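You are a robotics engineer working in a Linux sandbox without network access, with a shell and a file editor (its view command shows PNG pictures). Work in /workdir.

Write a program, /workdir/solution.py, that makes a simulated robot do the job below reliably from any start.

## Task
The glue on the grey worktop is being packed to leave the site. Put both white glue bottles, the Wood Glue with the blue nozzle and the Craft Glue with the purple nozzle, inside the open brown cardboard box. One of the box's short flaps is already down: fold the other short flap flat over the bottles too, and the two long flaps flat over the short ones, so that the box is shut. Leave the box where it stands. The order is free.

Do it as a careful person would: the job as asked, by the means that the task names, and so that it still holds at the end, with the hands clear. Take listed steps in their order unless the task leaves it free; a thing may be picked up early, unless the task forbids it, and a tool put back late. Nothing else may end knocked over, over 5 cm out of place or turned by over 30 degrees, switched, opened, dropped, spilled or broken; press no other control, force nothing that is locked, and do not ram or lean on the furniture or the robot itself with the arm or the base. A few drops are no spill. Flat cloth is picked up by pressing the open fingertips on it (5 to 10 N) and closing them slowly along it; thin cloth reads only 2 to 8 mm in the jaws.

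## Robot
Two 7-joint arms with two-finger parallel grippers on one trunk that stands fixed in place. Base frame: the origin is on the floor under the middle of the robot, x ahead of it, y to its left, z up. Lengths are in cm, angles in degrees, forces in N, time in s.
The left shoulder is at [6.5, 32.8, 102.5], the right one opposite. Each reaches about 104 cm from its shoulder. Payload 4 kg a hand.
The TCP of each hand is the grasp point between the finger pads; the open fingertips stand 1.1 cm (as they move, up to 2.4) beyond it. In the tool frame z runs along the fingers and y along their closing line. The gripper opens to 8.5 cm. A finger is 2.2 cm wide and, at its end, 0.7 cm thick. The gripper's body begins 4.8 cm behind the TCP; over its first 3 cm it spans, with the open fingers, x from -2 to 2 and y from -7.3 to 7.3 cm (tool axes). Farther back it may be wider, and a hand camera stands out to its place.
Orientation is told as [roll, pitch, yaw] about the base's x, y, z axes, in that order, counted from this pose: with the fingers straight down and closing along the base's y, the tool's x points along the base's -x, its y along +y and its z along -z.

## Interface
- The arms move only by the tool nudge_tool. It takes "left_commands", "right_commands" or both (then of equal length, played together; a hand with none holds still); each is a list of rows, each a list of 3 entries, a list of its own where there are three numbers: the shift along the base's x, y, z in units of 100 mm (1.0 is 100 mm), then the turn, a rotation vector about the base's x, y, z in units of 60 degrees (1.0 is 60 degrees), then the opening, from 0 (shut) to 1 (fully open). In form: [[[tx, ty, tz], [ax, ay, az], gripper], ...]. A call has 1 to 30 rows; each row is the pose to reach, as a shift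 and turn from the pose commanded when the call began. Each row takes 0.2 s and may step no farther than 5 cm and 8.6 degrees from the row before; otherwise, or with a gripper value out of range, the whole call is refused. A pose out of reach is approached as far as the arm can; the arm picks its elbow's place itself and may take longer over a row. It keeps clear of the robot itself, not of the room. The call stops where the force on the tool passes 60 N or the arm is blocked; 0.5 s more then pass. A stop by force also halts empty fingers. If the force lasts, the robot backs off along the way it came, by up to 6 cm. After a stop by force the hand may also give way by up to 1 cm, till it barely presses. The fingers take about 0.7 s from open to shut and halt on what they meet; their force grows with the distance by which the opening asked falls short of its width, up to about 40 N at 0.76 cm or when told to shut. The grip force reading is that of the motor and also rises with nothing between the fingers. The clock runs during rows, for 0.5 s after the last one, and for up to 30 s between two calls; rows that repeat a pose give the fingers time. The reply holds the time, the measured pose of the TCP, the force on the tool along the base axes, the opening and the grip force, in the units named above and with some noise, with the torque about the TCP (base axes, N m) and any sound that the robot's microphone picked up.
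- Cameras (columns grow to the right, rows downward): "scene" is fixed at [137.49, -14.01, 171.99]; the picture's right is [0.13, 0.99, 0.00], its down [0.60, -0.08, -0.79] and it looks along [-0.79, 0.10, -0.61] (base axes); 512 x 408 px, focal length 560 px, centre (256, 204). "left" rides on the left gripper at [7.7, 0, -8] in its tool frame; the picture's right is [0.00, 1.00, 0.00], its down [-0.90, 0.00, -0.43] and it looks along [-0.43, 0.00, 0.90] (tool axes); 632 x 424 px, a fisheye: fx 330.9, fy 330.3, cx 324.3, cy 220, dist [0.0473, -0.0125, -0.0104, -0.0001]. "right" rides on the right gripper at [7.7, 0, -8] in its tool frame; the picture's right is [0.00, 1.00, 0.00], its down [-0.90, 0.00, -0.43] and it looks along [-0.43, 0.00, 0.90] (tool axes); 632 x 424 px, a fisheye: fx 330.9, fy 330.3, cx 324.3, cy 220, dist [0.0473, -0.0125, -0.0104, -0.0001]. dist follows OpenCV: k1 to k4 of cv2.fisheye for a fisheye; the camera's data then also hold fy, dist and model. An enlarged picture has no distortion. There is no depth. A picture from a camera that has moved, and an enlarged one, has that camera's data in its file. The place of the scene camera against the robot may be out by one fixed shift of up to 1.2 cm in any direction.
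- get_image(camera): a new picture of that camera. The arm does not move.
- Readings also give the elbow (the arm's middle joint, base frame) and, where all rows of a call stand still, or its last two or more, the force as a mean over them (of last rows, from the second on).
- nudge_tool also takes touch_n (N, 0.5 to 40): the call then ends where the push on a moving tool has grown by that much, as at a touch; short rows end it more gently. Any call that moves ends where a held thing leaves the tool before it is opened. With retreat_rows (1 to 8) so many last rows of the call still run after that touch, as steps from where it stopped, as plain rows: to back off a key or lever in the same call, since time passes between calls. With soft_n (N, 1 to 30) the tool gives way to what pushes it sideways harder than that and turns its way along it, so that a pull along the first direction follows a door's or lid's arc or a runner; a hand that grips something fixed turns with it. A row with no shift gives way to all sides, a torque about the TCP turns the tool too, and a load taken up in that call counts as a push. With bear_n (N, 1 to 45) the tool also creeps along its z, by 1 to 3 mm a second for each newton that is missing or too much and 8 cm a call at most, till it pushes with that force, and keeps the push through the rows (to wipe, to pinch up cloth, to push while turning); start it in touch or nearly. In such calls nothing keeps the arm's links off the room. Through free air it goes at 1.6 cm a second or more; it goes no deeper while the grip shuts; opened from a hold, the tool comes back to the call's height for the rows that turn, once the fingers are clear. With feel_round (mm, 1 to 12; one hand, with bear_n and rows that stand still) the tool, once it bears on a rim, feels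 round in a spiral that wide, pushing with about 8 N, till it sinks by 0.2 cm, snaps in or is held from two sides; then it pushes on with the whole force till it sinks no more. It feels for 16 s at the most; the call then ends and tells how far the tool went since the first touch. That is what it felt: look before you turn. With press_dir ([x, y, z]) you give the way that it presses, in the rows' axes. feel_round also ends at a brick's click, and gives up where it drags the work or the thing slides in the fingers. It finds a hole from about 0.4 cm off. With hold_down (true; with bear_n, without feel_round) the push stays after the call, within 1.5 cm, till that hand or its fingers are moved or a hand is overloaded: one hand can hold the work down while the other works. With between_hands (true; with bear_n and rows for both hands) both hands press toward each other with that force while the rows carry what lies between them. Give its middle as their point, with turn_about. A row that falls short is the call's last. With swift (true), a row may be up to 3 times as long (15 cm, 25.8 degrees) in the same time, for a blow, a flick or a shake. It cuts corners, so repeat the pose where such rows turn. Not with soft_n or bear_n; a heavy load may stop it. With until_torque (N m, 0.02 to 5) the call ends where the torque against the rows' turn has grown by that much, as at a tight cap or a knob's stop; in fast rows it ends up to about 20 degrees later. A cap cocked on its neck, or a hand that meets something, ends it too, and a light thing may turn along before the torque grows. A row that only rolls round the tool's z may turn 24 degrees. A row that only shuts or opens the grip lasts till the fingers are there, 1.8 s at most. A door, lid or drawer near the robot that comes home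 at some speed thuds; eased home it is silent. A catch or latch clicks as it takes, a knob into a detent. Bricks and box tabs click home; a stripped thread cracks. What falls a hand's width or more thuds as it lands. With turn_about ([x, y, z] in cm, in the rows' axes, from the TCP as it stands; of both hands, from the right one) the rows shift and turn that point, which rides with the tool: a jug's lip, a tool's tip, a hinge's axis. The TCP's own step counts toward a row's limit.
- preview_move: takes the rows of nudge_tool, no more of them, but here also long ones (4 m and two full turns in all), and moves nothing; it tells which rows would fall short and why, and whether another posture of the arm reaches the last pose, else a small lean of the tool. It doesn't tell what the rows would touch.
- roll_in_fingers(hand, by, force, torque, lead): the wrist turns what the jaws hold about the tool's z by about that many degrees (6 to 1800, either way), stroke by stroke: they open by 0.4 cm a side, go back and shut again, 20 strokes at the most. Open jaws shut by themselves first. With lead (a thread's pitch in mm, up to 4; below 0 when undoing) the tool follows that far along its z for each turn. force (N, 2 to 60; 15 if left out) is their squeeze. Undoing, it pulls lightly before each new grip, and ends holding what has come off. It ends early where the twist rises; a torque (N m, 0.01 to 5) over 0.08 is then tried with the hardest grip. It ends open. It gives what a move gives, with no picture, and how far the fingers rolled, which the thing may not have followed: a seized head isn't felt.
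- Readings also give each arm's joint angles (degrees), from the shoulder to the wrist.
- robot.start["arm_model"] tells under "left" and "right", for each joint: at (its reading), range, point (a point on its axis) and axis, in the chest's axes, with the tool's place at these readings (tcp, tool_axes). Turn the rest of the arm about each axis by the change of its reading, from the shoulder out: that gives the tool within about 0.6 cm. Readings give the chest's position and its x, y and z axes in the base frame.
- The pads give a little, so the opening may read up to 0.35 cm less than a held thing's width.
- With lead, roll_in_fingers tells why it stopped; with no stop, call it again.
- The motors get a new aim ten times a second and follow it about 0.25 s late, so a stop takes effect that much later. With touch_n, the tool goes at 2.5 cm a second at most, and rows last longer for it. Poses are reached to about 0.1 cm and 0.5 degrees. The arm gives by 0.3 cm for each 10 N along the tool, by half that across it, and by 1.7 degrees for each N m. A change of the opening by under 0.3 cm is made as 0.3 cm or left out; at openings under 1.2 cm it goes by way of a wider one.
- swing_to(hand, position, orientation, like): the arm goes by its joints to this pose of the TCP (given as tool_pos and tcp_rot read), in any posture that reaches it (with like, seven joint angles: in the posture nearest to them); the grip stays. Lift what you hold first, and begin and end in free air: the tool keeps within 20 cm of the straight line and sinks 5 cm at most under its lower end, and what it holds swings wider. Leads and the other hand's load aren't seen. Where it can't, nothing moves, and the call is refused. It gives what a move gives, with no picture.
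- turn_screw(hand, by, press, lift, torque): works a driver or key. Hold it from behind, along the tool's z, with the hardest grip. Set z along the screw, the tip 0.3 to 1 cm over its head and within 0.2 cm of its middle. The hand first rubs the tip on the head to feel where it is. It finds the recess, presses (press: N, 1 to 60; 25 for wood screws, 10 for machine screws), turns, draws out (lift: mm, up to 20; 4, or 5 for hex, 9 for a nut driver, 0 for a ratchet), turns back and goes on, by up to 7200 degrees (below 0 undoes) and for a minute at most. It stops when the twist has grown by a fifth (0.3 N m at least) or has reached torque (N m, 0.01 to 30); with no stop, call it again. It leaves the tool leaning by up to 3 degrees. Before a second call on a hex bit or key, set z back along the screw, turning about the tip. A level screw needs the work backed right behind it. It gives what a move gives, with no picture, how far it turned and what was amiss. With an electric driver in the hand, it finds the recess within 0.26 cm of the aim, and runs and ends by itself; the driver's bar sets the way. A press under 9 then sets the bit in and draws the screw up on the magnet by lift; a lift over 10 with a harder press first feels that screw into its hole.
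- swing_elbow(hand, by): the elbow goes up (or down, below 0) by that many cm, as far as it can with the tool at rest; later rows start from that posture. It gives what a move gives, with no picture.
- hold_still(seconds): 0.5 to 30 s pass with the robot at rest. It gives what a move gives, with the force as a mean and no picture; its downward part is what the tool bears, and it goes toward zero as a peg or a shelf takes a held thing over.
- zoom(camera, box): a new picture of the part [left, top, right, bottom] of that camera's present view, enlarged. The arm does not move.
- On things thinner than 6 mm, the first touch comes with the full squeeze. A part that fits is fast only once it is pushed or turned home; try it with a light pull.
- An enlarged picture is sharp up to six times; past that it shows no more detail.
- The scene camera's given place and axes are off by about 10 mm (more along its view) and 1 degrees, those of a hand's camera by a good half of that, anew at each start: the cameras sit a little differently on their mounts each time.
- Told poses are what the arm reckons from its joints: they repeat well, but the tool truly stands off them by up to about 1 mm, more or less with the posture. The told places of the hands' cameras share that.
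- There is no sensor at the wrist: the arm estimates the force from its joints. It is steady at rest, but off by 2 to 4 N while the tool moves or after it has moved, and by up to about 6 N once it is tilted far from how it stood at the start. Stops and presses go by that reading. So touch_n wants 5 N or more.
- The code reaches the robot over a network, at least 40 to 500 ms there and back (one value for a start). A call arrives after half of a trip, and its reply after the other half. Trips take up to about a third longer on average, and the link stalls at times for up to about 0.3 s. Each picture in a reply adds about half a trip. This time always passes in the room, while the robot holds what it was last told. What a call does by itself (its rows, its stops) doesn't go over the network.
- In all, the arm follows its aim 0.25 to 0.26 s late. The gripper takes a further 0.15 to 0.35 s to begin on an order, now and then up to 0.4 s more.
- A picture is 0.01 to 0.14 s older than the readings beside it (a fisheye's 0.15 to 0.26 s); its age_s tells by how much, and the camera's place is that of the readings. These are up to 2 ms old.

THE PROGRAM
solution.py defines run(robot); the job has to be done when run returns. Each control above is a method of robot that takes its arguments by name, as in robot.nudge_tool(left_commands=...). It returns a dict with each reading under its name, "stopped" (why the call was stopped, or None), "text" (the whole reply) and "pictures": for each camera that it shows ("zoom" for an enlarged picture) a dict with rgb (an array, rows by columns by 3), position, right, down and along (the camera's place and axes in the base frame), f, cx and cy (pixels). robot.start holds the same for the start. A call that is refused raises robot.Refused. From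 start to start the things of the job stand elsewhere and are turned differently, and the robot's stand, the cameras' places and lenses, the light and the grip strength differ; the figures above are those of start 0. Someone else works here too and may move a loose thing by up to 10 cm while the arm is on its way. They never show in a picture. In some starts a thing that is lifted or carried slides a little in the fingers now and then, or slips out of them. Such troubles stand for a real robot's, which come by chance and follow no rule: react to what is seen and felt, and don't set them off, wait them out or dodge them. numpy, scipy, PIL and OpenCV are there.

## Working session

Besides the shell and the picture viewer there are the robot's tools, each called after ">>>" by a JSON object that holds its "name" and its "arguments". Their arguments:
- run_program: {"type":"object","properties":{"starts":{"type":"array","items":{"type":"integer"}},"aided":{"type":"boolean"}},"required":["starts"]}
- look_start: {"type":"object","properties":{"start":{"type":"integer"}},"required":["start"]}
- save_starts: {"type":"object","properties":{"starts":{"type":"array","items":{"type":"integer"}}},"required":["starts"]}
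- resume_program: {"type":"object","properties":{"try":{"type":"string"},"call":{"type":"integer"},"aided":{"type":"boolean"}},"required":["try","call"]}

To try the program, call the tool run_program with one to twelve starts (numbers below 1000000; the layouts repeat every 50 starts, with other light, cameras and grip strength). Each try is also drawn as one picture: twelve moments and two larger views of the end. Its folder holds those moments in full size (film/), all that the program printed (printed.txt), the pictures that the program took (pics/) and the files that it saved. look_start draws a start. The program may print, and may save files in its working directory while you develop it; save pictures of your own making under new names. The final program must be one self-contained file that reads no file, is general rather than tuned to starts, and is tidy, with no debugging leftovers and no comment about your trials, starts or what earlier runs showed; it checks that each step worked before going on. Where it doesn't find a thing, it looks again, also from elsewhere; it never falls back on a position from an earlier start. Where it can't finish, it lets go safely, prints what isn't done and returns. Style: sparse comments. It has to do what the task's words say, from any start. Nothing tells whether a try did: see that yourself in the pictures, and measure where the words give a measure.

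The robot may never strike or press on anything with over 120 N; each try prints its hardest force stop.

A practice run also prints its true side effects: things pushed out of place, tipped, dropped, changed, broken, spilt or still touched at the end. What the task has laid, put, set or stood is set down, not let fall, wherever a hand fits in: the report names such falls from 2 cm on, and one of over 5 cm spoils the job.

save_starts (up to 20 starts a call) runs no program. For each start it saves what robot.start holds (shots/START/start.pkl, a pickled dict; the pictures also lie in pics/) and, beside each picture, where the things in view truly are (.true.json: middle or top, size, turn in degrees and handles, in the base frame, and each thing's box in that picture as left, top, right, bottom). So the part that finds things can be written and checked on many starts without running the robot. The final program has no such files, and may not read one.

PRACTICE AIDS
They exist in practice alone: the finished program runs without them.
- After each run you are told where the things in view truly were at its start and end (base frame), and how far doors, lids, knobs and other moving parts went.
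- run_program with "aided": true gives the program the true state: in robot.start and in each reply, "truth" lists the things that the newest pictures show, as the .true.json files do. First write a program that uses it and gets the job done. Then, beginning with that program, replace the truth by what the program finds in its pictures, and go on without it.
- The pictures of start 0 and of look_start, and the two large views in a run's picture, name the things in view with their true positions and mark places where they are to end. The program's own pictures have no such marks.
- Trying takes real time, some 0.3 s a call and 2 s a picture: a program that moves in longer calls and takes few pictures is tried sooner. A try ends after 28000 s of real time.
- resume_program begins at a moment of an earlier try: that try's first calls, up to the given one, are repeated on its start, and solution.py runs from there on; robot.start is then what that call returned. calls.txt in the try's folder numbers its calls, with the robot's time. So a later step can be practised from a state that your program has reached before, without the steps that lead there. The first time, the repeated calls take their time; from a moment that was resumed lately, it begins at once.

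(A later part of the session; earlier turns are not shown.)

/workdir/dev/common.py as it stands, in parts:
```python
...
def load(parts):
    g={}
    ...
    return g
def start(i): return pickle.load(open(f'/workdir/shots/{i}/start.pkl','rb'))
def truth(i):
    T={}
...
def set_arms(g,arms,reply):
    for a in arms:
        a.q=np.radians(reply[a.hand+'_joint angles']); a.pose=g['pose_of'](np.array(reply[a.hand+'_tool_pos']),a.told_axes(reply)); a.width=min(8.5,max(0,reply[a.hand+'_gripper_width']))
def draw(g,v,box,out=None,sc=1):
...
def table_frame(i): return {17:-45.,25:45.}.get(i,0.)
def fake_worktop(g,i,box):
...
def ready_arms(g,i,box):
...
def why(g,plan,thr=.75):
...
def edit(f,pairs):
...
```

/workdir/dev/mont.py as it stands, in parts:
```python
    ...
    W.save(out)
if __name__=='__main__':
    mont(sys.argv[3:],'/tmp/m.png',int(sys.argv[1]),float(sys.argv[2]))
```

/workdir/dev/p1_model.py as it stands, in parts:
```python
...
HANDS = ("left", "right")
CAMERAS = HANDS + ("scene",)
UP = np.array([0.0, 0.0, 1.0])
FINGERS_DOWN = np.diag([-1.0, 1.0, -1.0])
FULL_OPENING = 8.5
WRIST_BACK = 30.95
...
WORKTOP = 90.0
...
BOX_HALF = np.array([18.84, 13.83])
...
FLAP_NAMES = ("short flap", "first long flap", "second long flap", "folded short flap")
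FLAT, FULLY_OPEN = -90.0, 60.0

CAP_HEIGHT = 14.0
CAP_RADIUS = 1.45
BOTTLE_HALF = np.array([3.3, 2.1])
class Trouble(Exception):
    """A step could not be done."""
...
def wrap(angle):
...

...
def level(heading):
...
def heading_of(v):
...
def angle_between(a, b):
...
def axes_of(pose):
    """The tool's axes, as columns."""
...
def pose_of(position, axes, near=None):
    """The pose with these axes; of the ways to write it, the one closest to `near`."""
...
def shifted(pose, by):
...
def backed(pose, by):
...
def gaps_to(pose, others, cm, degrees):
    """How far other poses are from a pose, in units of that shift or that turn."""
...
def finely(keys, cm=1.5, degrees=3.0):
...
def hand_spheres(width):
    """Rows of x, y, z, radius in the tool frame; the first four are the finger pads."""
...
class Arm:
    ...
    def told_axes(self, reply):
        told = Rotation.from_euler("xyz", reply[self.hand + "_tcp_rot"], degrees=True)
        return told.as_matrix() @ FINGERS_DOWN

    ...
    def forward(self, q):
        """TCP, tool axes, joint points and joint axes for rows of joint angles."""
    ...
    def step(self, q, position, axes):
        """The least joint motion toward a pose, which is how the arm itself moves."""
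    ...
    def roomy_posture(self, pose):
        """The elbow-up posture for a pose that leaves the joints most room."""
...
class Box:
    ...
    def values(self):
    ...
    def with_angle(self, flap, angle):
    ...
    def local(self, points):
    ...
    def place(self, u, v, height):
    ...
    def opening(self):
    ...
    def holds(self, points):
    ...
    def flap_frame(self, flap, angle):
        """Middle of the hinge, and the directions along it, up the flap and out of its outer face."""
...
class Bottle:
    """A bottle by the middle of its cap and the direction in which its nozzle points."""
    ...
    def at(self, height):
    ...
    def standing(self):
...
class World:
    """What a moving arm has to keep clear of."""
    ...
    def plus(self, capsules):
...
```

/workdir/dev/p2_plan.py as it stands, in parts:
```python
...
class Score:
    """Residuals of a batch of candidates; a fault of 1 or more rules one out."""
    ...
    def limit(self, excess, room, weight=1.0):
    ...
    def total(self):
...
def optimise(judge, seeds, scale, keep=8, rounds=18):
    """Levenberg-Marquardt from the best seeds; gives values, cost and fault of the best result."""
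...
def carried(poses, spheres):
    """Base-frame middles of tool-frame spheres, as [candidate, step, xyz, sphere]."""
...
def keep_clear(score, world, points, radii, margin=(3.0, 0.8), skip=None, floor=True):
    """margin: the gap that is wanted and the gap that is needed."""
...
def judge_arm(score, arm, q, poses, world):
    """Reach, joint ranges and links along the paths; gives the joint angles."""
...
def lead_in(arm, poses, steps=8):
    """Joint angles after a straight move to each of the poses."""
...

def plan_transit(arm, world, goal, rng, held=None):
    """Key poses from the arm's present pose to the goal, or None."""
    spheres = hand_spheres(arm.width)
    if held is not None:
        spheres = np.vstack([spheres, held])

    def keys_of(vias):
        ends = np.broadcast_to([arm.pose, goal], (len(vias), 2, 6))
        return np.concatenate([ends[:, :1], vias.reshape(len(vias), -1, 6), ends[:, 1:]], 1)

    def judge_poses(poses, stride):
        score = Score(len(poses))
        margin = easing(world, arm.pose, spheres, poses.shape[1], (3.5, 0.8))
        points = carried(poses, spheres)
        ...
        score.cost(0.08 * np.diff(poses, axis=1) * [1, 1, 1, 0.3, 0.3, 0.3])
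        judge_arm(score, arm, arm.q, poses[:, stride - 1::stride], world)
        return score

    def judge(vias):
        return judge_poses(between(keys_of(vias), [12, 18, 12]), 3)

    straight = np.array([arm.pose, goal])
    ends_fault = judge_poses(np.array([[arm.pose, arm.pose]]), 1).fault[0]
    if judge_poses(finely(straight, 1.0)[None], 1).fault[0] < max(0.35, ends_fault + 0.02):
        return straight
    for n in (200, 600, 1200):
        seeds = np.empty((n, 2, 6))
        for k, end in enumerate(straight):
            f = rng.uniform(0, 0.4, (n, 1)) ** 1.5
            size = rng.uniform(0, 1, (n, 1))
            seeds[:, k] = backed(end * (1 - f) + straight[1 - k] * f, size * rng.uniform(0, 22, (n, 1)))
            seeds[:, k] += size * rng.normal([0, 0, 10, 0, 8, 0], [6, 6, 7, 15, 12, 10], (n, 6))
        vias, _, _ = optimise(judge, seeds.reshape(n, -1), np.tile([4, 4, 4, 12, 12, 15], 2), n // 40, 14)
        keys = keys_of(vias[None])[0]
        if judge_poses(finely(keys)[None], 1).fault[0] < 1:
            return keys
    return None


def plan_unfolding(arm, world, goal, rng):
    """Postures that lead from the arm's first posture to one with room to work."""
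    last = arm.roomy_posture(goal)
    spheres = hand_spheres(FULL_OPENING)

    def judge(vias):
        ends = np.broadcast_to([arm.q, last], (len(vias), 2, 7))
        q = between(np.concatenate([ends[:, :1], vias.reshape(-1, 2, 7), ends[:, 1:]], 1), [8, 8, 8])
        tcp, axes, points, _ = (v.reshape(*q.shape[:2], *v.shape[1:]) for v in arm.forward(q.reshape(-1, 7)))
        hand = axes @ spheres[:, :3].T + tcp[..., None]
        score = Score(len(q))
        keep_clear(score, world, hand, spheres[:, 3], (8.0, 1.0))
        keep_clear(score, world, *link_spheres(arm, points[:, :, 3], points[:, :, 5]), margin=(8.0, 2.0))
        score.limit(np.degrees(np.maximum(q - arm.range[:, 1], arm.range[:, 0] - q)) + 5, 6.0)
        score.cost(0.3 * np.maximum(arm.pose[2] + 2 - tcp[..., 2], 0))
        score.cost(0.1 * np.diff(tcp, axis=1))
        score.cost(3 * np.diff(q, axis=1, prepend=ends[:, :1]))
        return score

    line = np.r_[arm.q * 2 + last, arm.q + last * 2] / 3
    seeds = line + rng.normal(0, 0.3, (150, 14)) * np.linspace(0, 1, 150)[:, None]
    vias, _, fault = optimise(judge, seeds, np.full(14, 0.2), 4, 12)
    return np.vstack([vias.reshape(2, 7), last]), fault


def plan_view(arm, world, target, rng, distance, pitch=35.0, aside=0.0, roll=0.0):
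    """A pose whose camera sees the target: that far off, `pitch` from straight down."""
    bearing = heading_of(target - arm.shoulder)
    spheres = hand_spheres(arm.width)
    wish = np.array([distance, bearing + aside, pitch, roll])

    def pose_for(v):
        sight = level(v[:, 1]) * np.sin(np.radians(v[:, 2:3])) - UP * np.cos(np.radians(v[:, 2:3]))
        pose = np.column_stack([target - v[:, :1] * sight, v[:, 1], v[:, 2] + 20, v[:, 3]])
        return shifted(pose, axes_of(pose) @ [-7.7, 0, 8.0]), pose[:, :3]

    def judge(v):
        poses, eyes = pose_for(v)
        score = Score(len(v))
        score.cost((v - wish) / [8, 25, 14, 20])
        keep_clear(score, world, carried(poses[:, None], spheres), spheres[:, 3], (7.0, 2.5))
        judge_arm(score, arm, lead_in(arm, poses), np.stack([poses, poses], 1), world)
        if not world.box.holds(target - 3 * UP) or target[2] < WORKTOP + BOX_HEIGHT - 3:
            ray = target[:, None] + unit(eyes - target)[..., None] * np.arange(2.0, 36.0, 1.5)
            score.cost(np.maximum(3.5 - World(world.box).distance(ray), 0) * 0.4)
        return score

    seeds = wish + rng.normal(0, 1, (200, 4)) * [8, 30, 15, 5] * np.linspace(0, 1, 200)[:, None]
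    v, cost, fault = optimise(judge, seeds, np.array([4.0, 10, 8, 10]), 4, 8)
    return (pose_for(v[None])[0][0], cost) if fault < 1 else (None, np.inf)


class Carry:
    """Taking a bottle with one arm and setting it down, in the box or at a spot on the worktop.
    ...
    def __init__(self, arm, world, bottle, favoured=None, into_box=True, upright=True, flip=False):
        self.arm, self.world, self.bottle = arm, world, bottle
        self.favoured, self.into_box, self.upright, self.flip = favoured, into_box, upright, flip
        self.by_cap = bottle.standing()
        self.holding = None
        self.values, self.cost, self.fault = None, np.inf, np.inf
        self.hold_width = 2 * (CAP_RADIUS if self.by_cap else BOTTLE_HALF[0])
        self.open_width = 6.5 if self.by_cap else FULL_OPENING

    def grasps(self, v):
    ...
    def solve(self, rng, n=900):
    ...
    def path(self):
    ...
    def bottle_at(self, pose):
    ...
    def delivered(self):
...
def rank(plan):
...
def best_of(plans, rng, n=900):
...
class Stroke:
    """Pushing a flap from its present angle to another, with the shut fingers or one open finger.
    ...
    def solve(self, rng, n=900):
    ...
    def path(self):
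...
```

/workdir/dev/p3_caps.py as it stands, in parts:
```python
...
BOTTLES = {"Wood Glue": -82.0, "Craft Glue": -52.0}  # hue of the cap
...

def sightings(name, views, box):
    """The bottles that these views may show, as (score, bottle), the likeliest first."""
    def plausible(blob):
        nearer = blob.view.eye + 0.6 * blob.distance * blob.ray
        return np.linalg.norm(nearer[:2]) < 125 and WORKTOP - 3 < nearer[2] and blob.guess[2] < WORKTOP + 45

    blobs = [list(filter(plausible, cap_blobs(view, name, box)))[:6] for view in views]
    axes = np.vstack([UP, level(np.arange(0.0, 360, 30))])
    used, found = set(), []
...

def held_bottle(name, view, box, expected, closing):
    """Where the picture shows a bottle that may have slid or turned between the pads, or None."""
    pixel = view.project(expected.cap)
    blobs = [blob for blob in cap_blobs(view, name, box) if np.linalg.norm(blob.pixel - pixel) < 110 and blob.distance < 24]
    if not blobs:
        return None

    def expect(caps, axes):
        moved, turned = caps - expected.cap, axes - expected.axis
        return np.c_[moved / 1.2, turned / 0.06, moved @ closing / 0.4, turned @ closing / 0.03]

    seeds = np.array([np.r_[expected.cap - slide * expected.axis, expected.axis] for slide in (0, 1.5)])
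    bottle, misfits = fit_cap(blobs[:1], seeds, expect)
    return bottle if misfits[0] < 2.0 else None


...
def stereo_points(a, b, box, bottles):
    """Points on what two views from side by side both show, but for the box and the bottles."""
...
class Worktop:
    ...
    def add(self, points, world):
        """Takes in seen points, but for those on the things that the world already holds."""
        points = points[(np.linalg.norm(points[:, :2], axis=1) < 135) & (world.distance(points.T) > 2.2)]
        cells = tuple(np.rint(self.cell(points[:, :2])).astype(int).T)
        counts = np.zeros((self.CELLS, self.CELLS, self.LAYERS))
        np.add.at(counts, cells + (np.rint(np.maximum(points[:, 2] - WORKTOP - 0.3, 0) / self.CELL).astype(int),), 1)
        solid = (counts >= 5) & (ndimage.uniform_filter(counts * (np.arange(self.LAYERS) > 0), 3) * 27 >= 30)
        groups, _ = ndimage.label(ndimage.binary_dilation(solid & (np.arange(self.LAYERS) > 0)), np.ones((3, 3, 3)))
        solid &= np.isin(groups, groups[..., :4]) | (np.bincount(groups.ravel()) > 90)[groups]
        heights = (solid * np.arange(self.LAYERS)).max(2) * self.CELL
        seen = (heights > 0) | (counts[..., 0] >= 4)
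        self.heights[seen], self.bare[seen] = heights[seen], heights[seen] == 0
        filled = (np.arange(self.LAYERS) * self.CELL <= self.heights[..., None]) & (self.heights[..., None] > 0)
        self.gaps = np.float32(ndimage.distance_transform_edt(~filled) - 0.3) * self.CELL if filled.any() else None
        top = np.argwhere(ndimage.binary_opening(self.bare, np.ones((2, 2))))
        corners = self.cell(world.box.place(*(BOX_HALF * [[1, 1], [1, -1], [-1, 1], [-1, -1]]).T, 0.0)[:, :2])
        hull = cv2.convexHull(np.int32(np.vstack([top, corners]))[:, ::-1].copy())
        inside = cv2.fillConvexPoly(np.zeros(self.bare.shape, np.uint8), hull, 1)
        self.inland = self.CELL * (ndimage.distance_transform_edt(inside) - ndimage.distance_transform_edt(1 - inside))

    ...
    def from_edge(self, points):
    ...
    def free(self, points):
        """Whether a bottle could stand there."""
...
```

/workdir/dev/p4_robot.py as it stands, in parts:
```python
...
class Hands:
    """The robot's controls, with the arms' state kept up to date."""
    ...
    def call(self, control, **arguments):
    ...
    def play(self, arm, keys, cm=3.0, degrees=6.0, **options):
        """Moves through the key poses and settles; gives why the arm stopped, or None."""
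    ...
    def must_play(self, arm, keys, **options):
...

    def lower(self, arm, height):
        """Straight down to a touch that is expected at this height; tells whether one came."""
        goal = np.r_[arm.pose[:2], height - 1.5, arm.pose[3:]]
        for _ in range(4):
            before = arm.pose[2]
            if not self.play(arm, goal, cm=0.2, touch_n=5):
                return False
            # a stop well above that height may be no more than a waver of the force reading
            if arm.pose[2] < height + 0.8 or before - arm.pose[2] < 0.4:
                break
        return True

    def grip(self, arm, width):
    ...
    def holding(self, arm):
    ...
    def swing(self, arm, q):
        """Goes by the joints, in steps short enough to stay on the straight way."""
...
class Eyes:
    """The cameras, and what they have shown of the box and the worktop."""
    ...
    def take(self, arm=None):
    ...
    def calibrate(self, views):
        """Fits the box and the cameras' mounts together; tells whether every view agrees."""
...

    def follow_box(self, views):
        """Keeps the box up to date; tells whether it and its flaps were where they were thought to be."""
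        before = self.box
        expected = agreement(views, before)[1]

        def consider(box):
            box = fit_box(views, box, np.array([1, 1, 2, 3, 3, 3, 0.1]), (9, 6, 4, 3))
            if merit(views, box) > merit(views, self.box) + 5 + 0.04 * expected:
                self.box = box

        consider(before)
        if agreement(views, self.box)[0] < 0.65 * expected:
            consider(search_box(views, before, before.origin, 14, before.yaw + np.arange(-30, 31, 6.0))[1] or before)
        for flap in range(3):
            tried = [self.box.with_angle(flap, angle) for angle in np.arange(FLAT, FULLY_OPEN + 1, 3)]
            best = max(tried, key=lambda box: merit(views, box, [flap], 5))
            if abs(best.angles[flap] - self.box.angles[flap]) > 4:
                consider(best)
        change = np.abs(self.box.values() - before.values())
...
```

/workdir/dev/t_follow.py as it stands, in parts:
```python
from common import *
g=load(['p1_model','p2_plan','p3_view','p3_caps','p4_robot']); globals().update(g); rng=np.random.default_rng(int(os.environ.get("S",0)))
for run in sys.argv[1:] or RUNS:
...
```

```bash
cd /workdir/dev; cat > p5_job.py <<'EOF'


# ---------------------------------------------------------------- the job

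class Job:
    def __init__(self, robot):
        self.hands = Hands(robot)
        self.eyes = Eyes(self.hands)
        self.arms = self.hands.arms
        self.rng = np.random.default_rng(1)
        self.bottles = {}
        self.unsure = set(BOTTLES)
        self.evidence = {}

    @property
    def box(self):
        return self.eyes.box

    def packed(self, name):
        bottle = self.bottles.get(name)
        return bottle is not None and self.box.holds(np.array([bottle.at(4.0), bottle.cap])).all()

    def world(self, arm, without=None):
        capsules = [(np.array([0, 0, 60.0]), np.array([0, 0, 220.0]), 6.0)]
        capsules += [c for other in self.arms if other is not arm for c in other.capsules()]
        capsules += [c for name, bottle in self.bottles.items() if name != without for c in bottle.capsules()]
        return World(self.box, capsules, self.eyes.worktop)

    # ------------------------------------------------------------ getting about

    def ready_pose(self, arm):
        heading = arm.side * max(arm.side * heading_of(self.box.origin - arm.shoulder) + 35, 12)
        return np.r_[(arm.shoulder + 42 * level(heading))[:2], WORKTOP + 49, heading, 58, 0]

    def unfold(self):
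        for arm in self.arms:
            for q in plan_unfolding(arm, self.world(arm), self.ready_pose(arm), self.rng):
                self.hands.swing(arm, q)

    def travel(self, arm, goal):
        keys = plan_transit(arm, self.world(arm), goal, self.rng)
        if keys is not None:
            self.hands.must_play(arm, keys[1:])
        return keys is not None

    def rest(self, *arms):
        """Back to the ready pose, with the elbow up."""
        for arm in arms:
            goal = self.ready_pose(arm)
            if gaps_to(arm.pose, goal, 4.0, 10.0) < 1:
                continue
            for _ in range(4):
                if self.travel(arm, goal):
                    break
                self.hands.play(arm, shifted(backed(arm.pose, 3.0), 2 * UP), touch_n=8)
            else:
                raise Trouble(f"{arm.hand} arm: no clear way back")
            roomy = arm.roomy_posture(goal)
            if np.degrees(np.abs(roomy - arm.q).max()) > 20:
                self.hands.swing(arm, roomy)

    def go(self, arm, goal):
        self.rest(*(other for other in self.arms if other is not arm))
        if not self.travel(arm, goal):
            self.rest(arm)
            if not self.travel(arm, goal):
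                raise Trouble(f"{arm.hand} arm: no clear way")

    def look(self, arms, target, distance, **wish):
        """Views of the target, by whichever of these arms gets the best; none where neither gets any."""
        plans = [(*plan_view(arm, self.world(arm), target, self.rng, distance, **wish), arm) for arm in arms]
        poses, _, arm = min(plans, key=lambda plan: plan[1])
        views = []
        for pose in poses:
            self.go(arm, pose)
            views.append(self.eyes.take(arm))
        return views

    # ------------------------------------------------------------ knowing the box

    def find_box(self):
        for arm in self.arms:
            self.hands.must_play(arm, shifted(arm.pose, 11 * UP))
        if self.eyes.find_box([self.eyes.take()]):
            return
        for arm in self.arms:
            self.hands.must_play(arm, shifted(arm.pose, 8 * UP))
            self.hands.must_play(arm, pose_of(arm.pose[:3], axes_of(np.r_[0, 0, 0, -35 * arm.side, 50, 180]), arm.pose))
            if self.eyes.find_box([self.eyes.take(), self.eyes.take(arm)]):
                return
        raise Trouble("the box was not found")

    def views_of_box(self):
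        views = []
        for arm in self.arms:
            for distance, pitch, aside, roll in ((56, 42, -25, 0), (50, 28, 0, 35), (52, 45, 15, -35)):
                views += self.look([arm], self.box.place(0.0, 0.0, 20.0), distance, pitch=pitch,
                                   aside=arm.side * aside, roll=arm.side * roll)
        self.rest(*self.arms)
        return views + [self.eyes.take()]

    def measure_box(self):
        for _ in range(3):
            views = self.views_of_box()
            if self.eyes.calibrate(views):
                return views
            self.eyes.mounts.update({camera: np.zeros(6) for camera in CAMERAS})
            self.eyes.find_box(views[::-1])
        raise Trouble("the views of the box do not agree")

    def check_box(self, *views):
        return self.eyes.follow_box([self.eyes.take(), *views])

    def review_box(self):
        self.rest(*self.arms)
        if not self.check_box():
            self.eyes.follow_box(self.views_of_box()[::-1])

    # ------------------------------------------------------------ knowing the bottles

    def hunting_places(self, near):
        inside = [(11, 7), (11, -7), (-3, 7), (-3, -7), (-13, 0)]
        around = [(u, v) for u in (-32, 0, 32) for v in (-27, 0, 27) if u or v]
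        farther = 58 * level(np.arange(0.0, 360, 45))[:, :2]
        places = self.box.place(*np.vstack([inside, around, farther]).T, 8.0)
        places = places[np.linalg.norm(places[:, :2], axis=1) < 110]
        return sorted(places, key=lambda place: np.linalg.norm(place - near))

    def locate(self, name):
        """Confirms a bottle's place from close by, hunting round and inside the box if need be."""
        last = [self.bottles[name].cap] if name in self.bottles else []
        views = [self.eyes.take()]
        for wish in ({"pitch": 32}, {"pitch": 50, "aside": 35}, {"pitch": 15, "aside": -35}):
            places, tried = self.hunting_places(last[0] if last else self.box.origin), []
            while len(tried) < 20:
                hints = [bottle.cap for _, bottle in sightings(name, views, self.box)[:2]]
                fresh = [p for p in last + hints + places if all(np.linalg.norm((p - q)[:2]) > 8 for q in tried)]
                if not fresh:
                    break
                tried.append(fresh[0])
                target = np.r_[fresh[0][:2], max(fresh[0][2], WORKTOP + 9)]
                views = self.look(self.arms, target, 38, baseline=5.0, **wish)
                self.check_box(*views)
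                found = sightings(name, views, self.box)
                if found and found[0][0] > 1.0:
                    self.bottles[name], self.evidence[name] = found[0][1], views
                    self.eyes.map_worktop(views, self.bottles.values())
                    return True
        return False

    def glance(self, name, arm, expected):
        """Checks with the hand's camera that a bottle is where it is expected, and refines its place."""
        view = self.eyes.take(arm)
        if not view.shows(expected.cap, self.box) and not expected.standing():
            return expected

        def at_the_place(views):
            bottles = (bottle for _, bottle in sightings(name, views, self.box))
            return next((b for b in bottles if np.linalg.norm(b.cap - expected.cap) < 2.0
                         and angle_between(b.axis, expected.axis) < 30), None)

        seen = at_the_place([view])
        if seen is None:
            self.unsure.add(name)
            return None
        if not seen.standing():
            self.evidence[name].append(view)
            seen = at_the_place(self.evidence[name]) or seen
        self.bottles[name] = seen
        return seen

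    # ------------------------------------------------------------ planning the bottles' ways

    def carries(self, name, bottle, extra=(), uprights=(True, False), **options):
        arms = [arm for arm in self.arms if np.linalg.norm(bottle.cap - arm.shoulder) < 104]
        ways = [(True, False)] if bottle.standing() else [(up, flip) for up in uprights for flip in (False, True)]
        return [Carry(arm, self.world(arm, name).plus(extra), bottle, upright=upright, flip=flip, **options)
                for arm in arms or self.arms for upright, flip in ways]

    def staging_spots(self, name):
        """Free spots near a bottle, those first from which it is easily taken by the cap."""
        bottle, grid = self.bottles[name], np.arange(-32.0, 33, 3)
        spots = (bottle.cap + np.stack(np.broadcast_arrays(grid[:, None], grid, 0.0), -1)).reshape(-1, 3)
        spots[:, 2] = WORKTOP + CAP_HEIGHT
        spots = spots[self.eyes.worktop.free(spots) & (np.abs(self.box.local(spots)[:, :2]) > BOX_HALF + 5).any(1)]
        if not len(spots):
            return
        spheres, ease = hand_spheres(6.5), np.full(len(spots), np.inf)
        for arm in self.arms:
            for aside, tilt in ((0, 30), (0, 42), (25, 38), (-25, 38), (45, 35), (-45, 35)):
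                grasp = np.c_[spots, heading_of(spots - arm.shoulder) + aside, np.tile([tilt, 0], (len(spots), 1))]
                poses = np.stack([grasp, backed(grasp, 6), backed(grasp, 12), shifted(backed(grasp, 6), 12 * UP)], 1)
                score = Score(len(spots))
                keep_clear(score, self.world(arm, name), carried(poses, spheres), spheres[:, 3], (5.0, 1.0))
                score.limit(np.linalg.norm(backed(grasp, WRIST_BACK)[:, :3] - arm.shoulder, axis=1) - 66, 4.0)
                ease = np.minimum(ease, score.total() + (aside / 40) ** 2)
        ease += (np.linalg.norm((spots - bottle.cap)[:, :2], axis=1) / 9) ** 2
        ease += (np.maximum(16 - self.eyes.worktop.from_edge(spots), 0) / 6) ** 2
        for _ in range(min(8, len(spots))):
            spot = spots[np.argmin(ease)]
            ease[np.linalg.norm(spots - spot, axis=1) < 6.5] += 1e3
            yield self.box.local(spot)[:2]

    def plan_staging(self, name):
        """A move on the worktop that stands the bottle within easy reach, or at least lays it nearer."""
        bottle, options = self.bottles[name], []
        for upright in (True,) if bottle.standing() else (True, False):
            for spot in self.staging_spots(name):
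                move = best_of(self.carries(name, bottle, uprights=[upright], favoured=spot, into_box=False), self.rng, 450)
                if move.fault < 1:
                    then = best_of(self.carries(name, move.delivered()), self.rng, 600)
                    options.append((move.cost + rank(then), move))
                    if then.fault < 0.8 and move.fault < 0.9:
                        break
            if options:
                return min(options, key=lambda option: option[0])[1]
        return None

    def plan_pair(self, direct):
        """The first bottle's way into the box, chosen to leave room for the second."""
        options = []
        for first, second in (list(direct), list(direct)[::-1]):
            like = direct[first]
            for favoured in ((-2, -8), (-2, 8), (13, -8), (13, 8)):
                plan = Carry(like.arm, like.world, like.bottle, np.array(favoured), True, like.upright, like.flip)
                if plan.solve(self.rng, 450):
                    then = best_of(self.carries(second, self.bottles[second], plan.delivered().capsules()), self.rng, 450)
                    plan.favoured = plan.values[2:4].copy()
                    if plan.solve(self.rng, 0):
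                        options.append((plan.cost + rank(then), first, plan))
            if options and min(option[0] for option in options) < 9:
                break
        return min(options, key=lambda option: option[0])[1:] if options else None

    def plan_next(self, names):
        """Which bottle to move next and how, or None."""
        direct = {name: best_of(self.carries(name, self.bottles[name]), self.rng, 1200) for name in names}
        for name, plan in direct.items():
            if plan.fault > 0.9 or plan.cost > 12:
                staging = self.plan_staging(name)
                if staging:
                    return name, staging
        direct = {name: plan for name, plan in direct.items() if plan.fault < 1}
        choice = self.plan_pair(direct) if len(direct) > 1 else None
        return choice or min(direct.items(), key=lambda item: item[1].cost, default=None)

    # ------------------------------------------------------------ moving the bottles

    def close_in(self, name, plan):
        """Brings the open hand round the bottle, looking on the way; False if things have moved."""
        arm = plan.arm
        self.hands.grip(arm, plan.open_width)
        self.go(arm, backed(plan.path()[0], plan.STANDOFF))
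        if not self.check_box():
            return False
        for distance in (4.5, 0.0, 0.0):
            seen = self.glance(name, arm, plan.bottle)
            if seen is None:
                self.hands.must_play(arm, backed(plan.path()[0], plan.STANDOFF))
                return False
            plan.bottle = seen
            goal = backed(plan.path()[0], distance)
            if gaps_to(arm.pose, goal, 0.3, 4.0) > 1:
                self.hands.must_play(arm, goal, cm=1.5, **({} if plan.by_cap else {"touch_n": 10}))
        return True

    def carry(self, name, plan, trail):
        """Takes the held bottle to just over its place; gives the height at which it will touch down."""
        arm, hands = plan.arm, self.hands
        keys, slide, stops = list(plan.path()[1:]), 0.0, 0
        while len(keys) > 1:
            care = {"touch_n": 12} if len(keys) < 4 else {}
            stop = hands.play(arm, shifted(keys[0], slide * UP), cm=1.5, degrees=3.0, **care)
            if stop:
                hands.call("hold_still", seconds=1.0)
            if not hands.holding(arm):
                return None
            view, held = self.eyes.take(arm), plan.bottle_at(arm.pose)
            seen = held_bottle(name, view, self.box, held, axes_of(arm.pose)[:, 1])
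            slide = max(held.cap[2] - seen.cap[2], 0.0) if seen and plan.by_cap else slide
            if len(trail) == 1 and (slide > 1.2 or arm.width < plan.least_width):
                raise Trouble(f"the {name} was gripped badly")
            if stop and gaps_to(arm.pose, shifted(keys[0], slide * UP), 1.5, 4.0) > 1:
                stops += 1
            else:
                trail.append(arm.pose)
                keys.pop(0)
            if plan.into_box and len(keys) > 2 and not self.check_box(view) or stop and stops == 2:
                plan.world, plan.bottle, plan.holding = self.world(arm, name), seen or held, arm.pose
                if not plan.solve(self.rng, 1200):
                    raise Trouble(f"no way on with the {name}")
                keys, slide = list(plan.path()[1:]), 0.0
            if stops > 2:
                raise Trouble(f"the {name} met something on its way")
        return keys[0][2] + slide

    def fetch(self, name, plan):
        arm, hands = plan.arm, self.hands
        if not self.close_in(name, plan):
            return
        hands.grip(arm, 0.0)
        trail = [arm.pose]
        try:
            height = self.carry(name, plan, trail)
        except Trouble:
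            height = trail[0][2]
            hands.play(arm, trail[:0:-1] or arm.pose, cm=1.5, degrees=3.0)
        set_down = hands.holding(arm)
        if set_down:
            hands.lower(arm, height, 3.0)
        self.bottles[name], self.evidence[name] = plan.bottle_at(arm.pose), []
        hands.grip(arm, plan.open_width)
        if set_down:
            hands.must_play(arm, backed(arm.pose, 6.0), cm=1.5)
        if not set_down or self.glance(name, arm, self.bottles[name]) is None:
            self.expect_fall(name)

    def expect_fall(self, name):
        """The bottle is somewhere below where it was last held, and may have hit the other."""
        below = np.r_[self.bottles[name].at(7.0)[:2], WORKTOP + CAP_HEIGHT]
        self.bottles[name] = Bottle(below)
        self.unsure |= {other for other, bottle in self.bottles.items() if np.linalg.norm((bottle.cap - below)[:2]) < 25}

    def pack(self):
        setbacks = 0
        for _ in range(20):
            try:
                self.review_box()
                for name in sorted(self.unsure):
                    if not self.locate(name) and not self.packed(name):
                        self.bottles.pop(name, None)
                    self.unsure.remove(name)
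                names = [name for name in self.bottles if not self.packed(name)]
                if not names:
                    return
                self.clear_opening(range(3))
                self.rest(*self.arms)
                choice = self.plan_next(names)
                if choice is None:
                    raise Trouble(f"no way found for the {' or the '.join(names)}")
                self.fetch(*choice)
            except Trouble:
                setbacks += 1
                if setbacks > 4:
                    raise
                self.unsure |= {name for name in self.bottles if not self.packed(name)}

    # ------------------------------------------------------------ flaps

    def strokes(self, flap, last, fingers=(0,), box=None):
        plans = []
        for arm in self.arms:
            world = self.world(arm)
            world.box = box or world.box
            plans += [Stroke(arm, world, flap, last, finger) for finger in fingers]
        return best_of(plans, self.rng, 1200)

    def plan_fold(self, flap):
        """The next stroke toward getting this flap flat."""
        whole, angle = self.strokes(flap, FLAT), self.box.angles[flap]
        if whole.cost < 3.5 and whole.fault < 1 or angle < -50:
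            return whole
        part = self.strokes(flap, min(-20.0, angle - 30), (0, 1, -1))
        best = min(whole, part, key=rank)
        if flap == 0 and rank(best) > 4.5:
            for other in (1, 2):
                if self.box.angles[other] < WIDE_OPEN - 5:
                    easier = self.strokes(0, part.last, (0, 1, -1), self.box.with_angle(other, WIDE_OPEN))
                    if rank(easier) < 0.75 * rank(best):
                        opener = self.strokes(other, WIDE_OPEN)
                        if opener.fault < 1:
                            return opener
        return best

    def push(self, stroke):
        """Makes the stroke and looks at what it did."""
        if stroke.fault >= 1:
            raise Trouble(f"no way found to turn the {FLAP_NAMES[stroke.flap]}")
        arm, hands, poses = stroke.arm, self.hands, stroke.path()
        hands.grip(arm, stroke.width)
        self.go(arm, poses[0])
        if not self.check_box(self.eyes.take(arm)):
            return
        if stroke.last > FLAT:
            hands.must_play(arm, poses[1:], cm=1.2)
        else:
            hands.must_play(arm, np.vstack([poses[1:-3], shifted(poses[-2], UP)]), cm=1.2)
            hands.lower(arm, poses[-2, 2], 1.0)
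            hands.must_play(arm, shifted(arm.pose, 4 * UP))
        self.eyes.box = self.box.with_angle(stroke.flap, stroke.last)
        self.check_box(*self.look([arm], self.box.place(0.0, 0.0, 22.0), 50, pitch=42))

    def clear_opening(self, flaps):
        """Opens again any of these flaps that has been knocked in."""
        for flap in flaps:
            if self.box.angles[flap] < 0:
                self.rest(*self.arms)
                self.push(self.strokes(flap, 35.0, (0, 1, -1)))

    def open_flaps(self):
        """The flaps still to fold, in order: the short one, then the nearer long one."""
        longs = sorted((1, 2), key=lambda flap: np.linalg.norm(self.box.flap_frame(flap, np.float64(0))[0][:2]))
        return [flap for flap in [0] + longs if self.box.angles[flap] > FLAT + 4]

    def shut(self):
        setbacks = 0
        for _ in range(16):
            try:
                self.review_box()
                flaps = self.open_flaps()
                if not flaps:
                    return
                if flaps[0] == 0:
                    self.clear_opening((1, 2))
                self.push(self.plan_fold(flaps[0]))
            except Trouble:
                setbacks += 1
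                if setbacks > 4:
                    raise

    # ------------------------------------------------------------ the whole

    def work(self):
        self.find_box()
        self.unfold()
        views = self.measure_box()
        for name in BOTTLES:
            self.bottles.update((name, bottle) for _, bottle in sightings(name, views, self.box)[:1])
        self.pack()
        if all(map(self.packed, BOTTLES)):
            self.shut()
        self.rest(*self.arms)

    def left_undone(self):
        if self.box is None:
            return ["nothing is packed"]
        return ([f"the {name} is not in the box" for name in BOTTLES if not self.packed(name)]
                + [f"the {FLAP_NAMES[flap]} is not folded flat" for flap in self.open_flaps()])


def run(robot):
    job = Job(robot)
    try:
        job.work()
    except Trouble as trouble:
        print(f"Stopped: {trouble}.")
    undone = job.left_undone()
    print("Not done: " + "; ".join(undone) + "." if undone else "Both bottles are in the box and it is shut.")
EOF
python - <<'EOF'
from common import edit
edit('p1_model.py',[('FLAT, FULLY_OPEN = -90.0, 60.0','FLAT, WIDE_OPEN, FULLY_OPEN = -90.0, 58.0, 60.0')])
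edit('p4_robot.py',[('''    def lower(self, arm, height):
        """Straight down to a touch that is expected at this height; tells whether one came."""
        goal = np.r_[arm.pose[:2], height - 1.5, arm.pose[3:]]
        for _ in range(4):
            before = arm.pose[2]
            if not self.play(arm, goal, cm=0.2, touch_n=5):
                return False
            # a stop well above that height may be no more than a waver of the force reading
            if arm.pose[2] < height + 0.8 or before - arm.pose[2] < 0.4:
                break
        return True
''','''    def lower(self, arm, height, beyond):
        """Straight down to a touch that is expected at this height."""
        goal = np.r_[arm.pose[:2], height - beyond, arm.pose[3:]]
        for _ in range(4):
            before = arm.pose[2]
            self.play(arm, goal, cm=0.2, touch_n=5)
            # a stop well above that height may be no more than a waver of the force reading
            if arm.pose[2] < height + 0.8 or before - arm.pose[2] < 0.4:
                return
'''),
('''    def follow_box(self, views):''','''    def map_worktop(self, pair, bottles):
        known = World(self.box, [capsule for bottle in bottles for capsule in bottle.capsules()])
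        self.worktop.add(stereo_points(*pair, self.box, bottles), known)

    def follow_box(self, views):''')])
edit('p3_caps.py',[('''        self.heights[seen], self.bare[seen] = heights[seen], heights[seen] == 0
''','''        self.heights[seen], self.bare[seen] = heights[seen], heights[seen] == 0
        taken = np.nonzero(self.heights)
        tops = np.vstack([(np.array(taken) - self.CELLS / 2) * self.CELL, WORKTOP + self.heights[taken]])
        self.heights[taken] *= world.distance(tops) > 1.5
''')])
edit('p2_plan.py',[
('''def plan_transit(arm, world, goal, rng, held=None):''','''def plan_transit(arm, world, goal, rng):'''),
('''    if held is not None:
        spheres = np.vstack([spheres, held])
''',''),
('''    ends_fault = judge_poses(np.array([[arm.pose, arm.pose]]), 1).fault[0]
    if judge_poses(finely(straight, 1.0)[None], 1).fault[0] < max(0.35, ends_fault + 0.02):
''','''    present_fault = judge_poses(arm.pose[None, None], 1).fault[0] + 0.02
    if judge_poses(finely(straight, 1.0)[None], 1).fault[0] < np.clip(present_fault, 0.35, 0.8):
'''),
('''        if judge_poses(finely(keys)[None], 1).fault[0] < 1:
''','''        if judge_poses(finely(keys)[None], 1).fault[0] < np.clip(present_fault, 1.0, 1.2):
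'''),
('''    vias, _, fault = optimise(judge, seeds, np.full(14, 0.2), 4, 12)
    return np.vstack([vias.reshape(2, 7), last]), fault
''','''    return np.vstack([optimise(judge, seeds, np.full(14, 0.2), 4, 12)[0].reshape(2, 7), last])
'''),
('''def plan_view(arm, world, target, rng, distance, pitch=35.0, aside=0.0, roll=0.0):
    """A pose whose camera sees the target: that far off, `pitch` from straight down."""
''','''def plan_view(arm, world, target, rng, distance, pitch, aside=0.0, roll=0.0, baseline=0.0):
    """A pose, or two a baseline apart, whose camera sees the target: `pitch` from straight down."""
'''),
('''    def pose_for(v):
''','''    cameras = np.array([[7.7, arm.side * y, -8.0] for y in {0.0, baseline}])

    def poses_for(v):
'''),
('''        return shifted(pose, axes_of(pose) @ [-7.7, 0, 8.0]), pose[:, :3]
''','''        return shifted(pose[:, None], -cameras @ axes_of(pose).transpose(0, 2, 1)), pose[:, :3]
'''),
('poses, eyes = pose_for(v)','poses, eyes = poses_for(v)'),
('''carried(poses[:, None], spheres), spheres[:, 3], (7.0, 2.5))
        judge_arm(score, arm, lead_in(arm, poses), np.stack([poses, poses], 1), world)
''','''carried(poses, spheres), spheres[:, 3], (7.0, 2.5))
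        judge_arm(score, arm, lead_in(arm, poses[:, 0]), poses, world)
'''),
('''    return (pose_for(v[None])[0][0], cost) if fault < 1 else (None, np.inf)''','''    return (poses_for(v[None])[0][0], cost) if fault < 1 else ([], np.inf)'''),
('''        self.open_width = 6.5 if self.by_cap else FULL_OPENING
''','''        self.least_width = 2 * (CAP_RADIUS if self.by_cap else BOTTLE_HALF[1]) - 0.6
        self.open_width = 6.5 if self.by_cap else FULL_OPENING
'''),
('''    wish = np.array([distance, bearing + aside, pitch, roll])

''','''    wish = np.array([distance, bearing + aside, pitch, roll])
'''),
])
EOF
cat > mock.py <<'EOF'
"""kinematic mock: checks Job logic + planning on the 50 layouts; argv: slip prob, layouts"""
from common import *
import traceback
g=load(['p1_model','p2_plan','p3_view','p3_caps','p4_robot','p5_job']); globals().update(g)
class V:
    def __init__(s,arm): s.arm=arm; s.eye=arm.pose[:3]+axes_of(arm.pose)@[7.7,0,-8] if arm else np.array([137,-14,172.])
    def shows(s,p,box): return True
class R:
    class Refused(Exception): pass
    def __init__(s,i,p,seed):
        s.i=i; s.start=start(i); s.arms={h:Arm(s.start,h) for h in HANDS}; b,bs=truth(i); s.box=Box(*b); s.B={n:Bottle([*x[:2],104]) for n,x in zip(BOTTLES,bs)}
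        s.held=None; s.t=0; s.p=p; s.rng=np.random.default_rng(seed+i); s.log=[]; s.cmd={h:(a.pose[:3].copy(),axes_of(a.pose)) for h,a in s.arms.items()}
    def reply(s,stop=None):
        r={'stopped':stop}
        for h,a in s.arms.items():
            p,A=(v[0] for v in a.forward(a.q[None])[:2]); r[h+'_tool_pos']=p; r[h+'_tcp_rot']=Rotation.from_matrix(A@FINGERS_DOWN).as_euler('xyz',degrees=True); r[h+'_joint angles']=np.degrees(a.q); r[h+'_gripper_width']=a.width
        return r
    def hold_still(s,seconds): return s.reply()
    def swing_to(s,hand,position,orientation,like):
        a=s.arms[hand]; a.q=np.radians(like); s.cmd[hand]=tuple(v[0] for v in a.forward(a.q[None])[:2]); s.t+=2.5; return s.reply()
    def fall(s,n):
        f=s.B[n].at(7.); rng=s.rng; L=s.box.local(f); inside=(np.abs(L[:2])<BOX_HALF).all(); h=s.B[n].at(0.)[2]-90
        if s.B[n].standing() and h<5: s.B[n]=Bottle([*f[:2],104+.6*inside]); s.log.append('SLIP-stands'); return
        for k in range(500):
            d=level(rng.uniform(0,360)); mid=f+d*rng.uniform(0,1 if not s.B[n].standing() else 0)+d*rng.uniform(5,12)*(1 if s.B[n].standing() else .3)*(1+k/100); mid[2]=92.1+.6*inside; ax=level(heading_of(d)+rng.normal(0,25)); B=Bottle(mid+7*ax,ax)
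            m=(np.abs(s.box.local(np.array([B.at(h) for h in(0,5,10,17)]))[:,:2])-BOX_HALF).max(1)
            if ((-m if inside else m)>[3.3,3.3,3.3,.5]).all() and Box(0,0,table_frame(s.i)).local(mid)[0]>52 and all(np.linalg.norm(o.at(2.)-B.at(x))>6.5 for m_,o in s.B.items() if m_!=n for x in(1,7,12)): break
        s.B[n]=B; v=mid-s.arms[s.held[1]].shoulder; s.log.append('SLIP-in' if inside else 'SLIP(r%.0f a%.0f gap%.0f)'%(np.hypot(*v[:2]),wrap(heading_of(ax)-heading_of(v)),(np.abs(s.box.local(mid)[:2])-BOX_HALF).max()))
    def nudge_tool(s,touch_n=None,**kw):
        (k,rows),=kw.items(); h=k.split('_')[0]; a=s.arms[h]; p0,A0=s.cmd[h]; s.t+=.7; last=np.zeros(3),Rotation.identity(); assert len(rows)<=30
        for sh,tu,op in rows:
            rot=Rotation.from_rotvec(np.array(tu)*60,degrees=True); sh=np.array(sh)*10.
            assert np.linalg.norm(sh-last[0])<=5 and np.degrees((rot*last[1].inv()).magnitude())<=8.6; last=sh,rot
            p,A=p0+sh,rot.as_matrix()@A0; s.t+=.2
            for _ in range(3): a.q=np.clip(a.step(a.q[None],p,A[None])[0][0],*a.range.T)
            p,A=(v[0] for v in a.forward(a.q[None])[:2]); s.cmd[h]=p,A
            if op>0:
                a.width=op*8.5
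                if s.held and s.held[1]==h:
                    b=s.B[s.held[0]]; z=.6*s.box.holds(b.cap); ok=b.axis[2]>.98 and abs(b.cap[2]-104-z)<.6 or abs(b.axis[2])<.15 and b.at(7.)[2]<93+z
                    if not ok: s.log.append('DROPPED %s %s'%(b.cap,b.axis))
                    s.B[s.held[0]]=Bottle([*b.cap[:2],104+z]) if b.standing() else Bottle([*b.cap[:2],92.1+z],b.axis*[1,1,0]); s.held=None
            elif not s.held and a.width>0:
                a.width=0
                for n,b in s.B.items():
                    if np.linalg.norm(b.cap-p)<2.5 or np.linalg.norm(b.at(7.)-p)<2.5: s.held=(n,h,(b.cap-p)@A,b.axis@A); a.width=2.9 if b.standing() else 6.6; s.slip=s.t+s.rng.uniform(2,10) if s.rng.random()<s.p else 1e9
            if s.held and s.held[1]==h:
                n=s.held[0]; b=s.B[n]=Bottle(p+A@s.held[2],A@s.held[3])
                if s.t>s.slip: s.fall(n); s.held=None; a.width=0; return s.reply('left the tool')
                if touch_n and min(b.at(0.)[2],b.at(7.)[2]-2.1)<90+.6*s.box.holds(b.cap)+.1: return s.reply('touch')
            elif touch_n==5 and p[2]<115.5: return s.reply('touch')
        return s.reply()
def go(i,p,seed):
    r=R(i,p,seed); job=Job(r); E=job.eyes; t=time.time()
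    E.take=lambda arm=None: V(arm); E.calibrate=lambda v: True; E.follow_box=lambda v: True; E.map_worktop=lambda *a: None
    def fb(v): E.box=r.box; E.worktop=fake_worktop(g,i,r.box); return True
    E.find_box=fb; g['held_bottle']=lambda n,*a: r.B[n]
    g['sightings']=lambda n,views,box: [(1.5,r.B[n])] if any(v.arm and np.linalg.norm(v.eye-r.B[n].cap)<(55 if len(views)<5 else 99) for v in views) else []
    of,op,ot=job.fetch,job.push,Trouble.__init__
    def fetch(n,p): r.log.append('%s%s:%s%s%.0f/%.2f'%(n[0],p.arm.hand[0],'' if p.by_cap else 'up' if p.upright else 'lie','' if p.into_box else 'STAGE',p.cost,p.fault)); of(n,p)
    def push(s): r.log.append('f%d%s%s>%.0f:%.0f/%.2f'%(s.flap,s.arm.hand[0],'' if not s.finger else '*',s.last,s.cost,s.fault) if s.fault>.7 or s.last>-90 else 'f%d'%s.flap); op(s)
    job.fetch,job.push=fetch,push; Trouble.__init__=lambda s,m: r.log.append('T['+m+']')
    if os.environ.get('NOSHUT'): job.shut=lambda: None; job.open_flaps=lambda: []
    try: job.work()
    except Trouble: pass
    except Exception: traceback.print_exc()
    print(i,'FAIL' if job.left_undone() else 'ok','%.0fs/%.0f'%(r.t,time.time()-t),' '.join(r.log),flush=True); return job,r
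if __name__=='__main__':
    for i in sys.argv[2:]: go(int(i),float(sys.argv[1]),int(os.environ.get('S',0)))
EOF
(timeout 560 python mock.py 0 0 17 23 3 38 > /tmp/d1.txt 2>&1 &  timeout 560 python mock.py 0 25 29 44 5 16 > /tmp/d2.txt 2>&1; wait); cat /tmp/d1.txt /tmp/d2.txt
```

```text
0 ok 211s/24 Wl:2/0.42 Cr:3/0.38 f0 f2 f1
17 FAIL 625s/465 Wl:STAGE4/0.78 Wl:STAGE0/0.17 Wl:STAGE0/0.15 Wl:STAGE0/0.18 Wl:STAGE0/0.11 Wl:STAGE0/0.15 Wl:STAGE0/0.17 Wl:STAGE0/0.23 Wl:STAGE0/0.14 Wl:STAGE0/0.16 Wl:STAGE0/0.22 Wl:STAGE0/0.13 Wl:STAGE0/0.19 Wl:STAGE0/0.18 Wl:STAGE0/0.17 Wl:STAGE0/0.20 Wl:STAGE0/0.07 Wl:STAGE0/0.14 Wl:STAGE0/0.15 Wl:STAGE0/0.21
23 ok 241s/30 Wl:STAGE1/0.49 Wl:3/0.69 Cr:3/0.32 f0 f1 f2
3 ok 254s/18 Cr:STAGE6/0.83 Wl:3/0.70 Cr:3/0.36 f0 f2 f1
25 FAIL 3s/0 T[right arm: it fell short]
29 ok 263s/29 Wl:STAGE1/0.70 Wl:3/0.38 Cr:3/0.54 f0 f1 f2
44 ok 240s/31 Wl:STAGE1/0.56 Wl:3/0.70 Cr:3/0.31 f0 f1 f2
5 ok 231s/30 Wl:STAGE0/0.30 Wl:3/0.58 Cr:3/0.30 f0 f1 f2
16 ok 249s/19 Wl:STAGE1/0.64 Wl:3/0.40 Cr:2/0.33 f0 f1 f2
```

```bash
cd /workdir/dev; cat > t_17.py <<'EOF'
from common import *
g=load(['p1_model','p2_plan','p3_view','p3_caps']); globals().update(g); rng=np.random.default_rng(0)
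i=17; b,bs=truth(i); print(b,bs); box=Box(*b); arms=ready_arms(g,i,box); W=fake_worktop(g,i,box); B=[Bottle([*x[:2],104]) for x in bs]
print([a.shoulder for a in arms],[np.linalg.norm((box.opening()-a.shoulder)[:2]) for a in arms])
T=Box(0,0,-45.)
for cap in [B[0].cap,B[1].cap]+[T.place(x,y,14.) for x,y in((58,28),(58,40),(66,36),(58,-30))]:
  for j,a in enumerate(arms):
    if np.linalg.norm(cap-a.shoulder)>104: continue
    p=best_of([Carry(a,World(box,arms[1-j].capsules(),W),Bottle(cap))],rng,1200); print(cap,T.local(cap)[:2],a.hand,'%.1f/%.2f'%(p.cost,p.fault),p.values[:5],why(g,p,.8))
EOF
python t_17.py; python mont.py 2 1 ../shots/17/pics/000_scene.png ../runs/008_start17/film/$(ls ../runs/008_start17/film | tail -1)
```

```text
(59.8, -33.0, 51.0) [(90.5, -21.5, 22.0), (7.9, -74.7, 158.0)]
[array([  6. ,  33. , 102.5]), array([  6. , -33. , 102.5])] [np.float64(83.99954683624203), np.float64(58.38218971336442)]
[ 90.5 -21.5 104. ] [79.2 48.8] left 414.2/2.34 [-39.4  67.9  -2.2  -4.8 -46.2] keep_c:69<290 2.08@(45, 27); judge_:277 1.37@(1,); judge:304 1.10@(); keep_c:69<308 2.04@(0, 27); judge_:89 1.81@(3,); keep_c:69<97 2.34@(19, 4)
[ 90.5 -21.5 104. ] [79.2 48.8] right 764.2/2.88 [25.5 52.2 12.1 -6.7 -9.7] keep_c:69<290 2.88@(0, 21); keep_c:69<262 0.86@(4, 6); judge_:275 0.82@(9,); keep_c:69<308 2.74@(7, 21); keep_c:69<97 2.65@(2, 5)
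[  7.9 -74.7 104. ] [ 58.4 -47.2] right 2.5/0.16 [-23.9  35.1   8.   -6.8  18.3] 
[ 60.8 -21.2 104. ] [58. 28.] left 459.5/2.08 [-33.9  27.5   9.9   2.2 -15.4] keep_c:69<290 2.08@(1, 17); judge_:277 1.17@(0,); keep_c:69<308 2.07@(5, 17); judge_:89 1.51@(19,)
[ 60.8 -21.2 104. ] [58. 28.] right 0.3/0.32 [75.4 33.8 10.9  3.7 -9.5] 
[ 69.3 -12.7 104. ] [58. 40.] left 92.8/1.67 [-89.3  50.6   7.8  -4.2  37.6] keep_c:69<290 1.63@(1, 18); keep_c:69<308 1.31@(7, 0); keep_c:69<97 1.67@(20, 4)
[ 69.3 -12.7 104. ] [58. 40.] right 273.6/1.76 [ 61.   61.7  12.8  -8.4 -55.2] keep_c:69<290 1.67@(0, 5); keep_c:69<262 1.76@(2, 4); judge:304 0.89@(); keep_c:69<308 1.67@(7, 4)
[ 72.1 -21.2 104. ] [66. 36.] left 316.8/2.30 [ -4.2  48.5   7.2  -3.  -39.9] keep_c:69<290 1.69@(0, 1); judge_:277 0.92@(1,); keep_c:69<308 1.75@(7, 7); judge_:89 1.24@(3,); keep_c:69<97 2.30@(2, 4)
[ 72.1 -21.2 104. ] [66. 36.] right 15.4/1.15 [50.4 39.6 12.4  0.3  4.3] keep_c:69<290 1.15@(0, 1); keep_c:69<308 0.87@(7, 1)
[ 19.8 -62.2 104. ] [ 58. -30.] left 204.3/2.43 [-80.   57.    7.4  -7.1  24.5] keep_c:69<290 1.24@(45, 27); judge_:277 1.16@(1,); keep_c:69<308 1.29@(1, 27); judge_:89 1.63@(3,); judge_:93 0.91@(0, 2); keep_c:69<97 2.43@(20, 4)
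[ 19.8 -62.2 104. ] [ 58. -30.] right 2.1/0.16 [-11.5  35.3   6.9  -6.5   6.6] 
```

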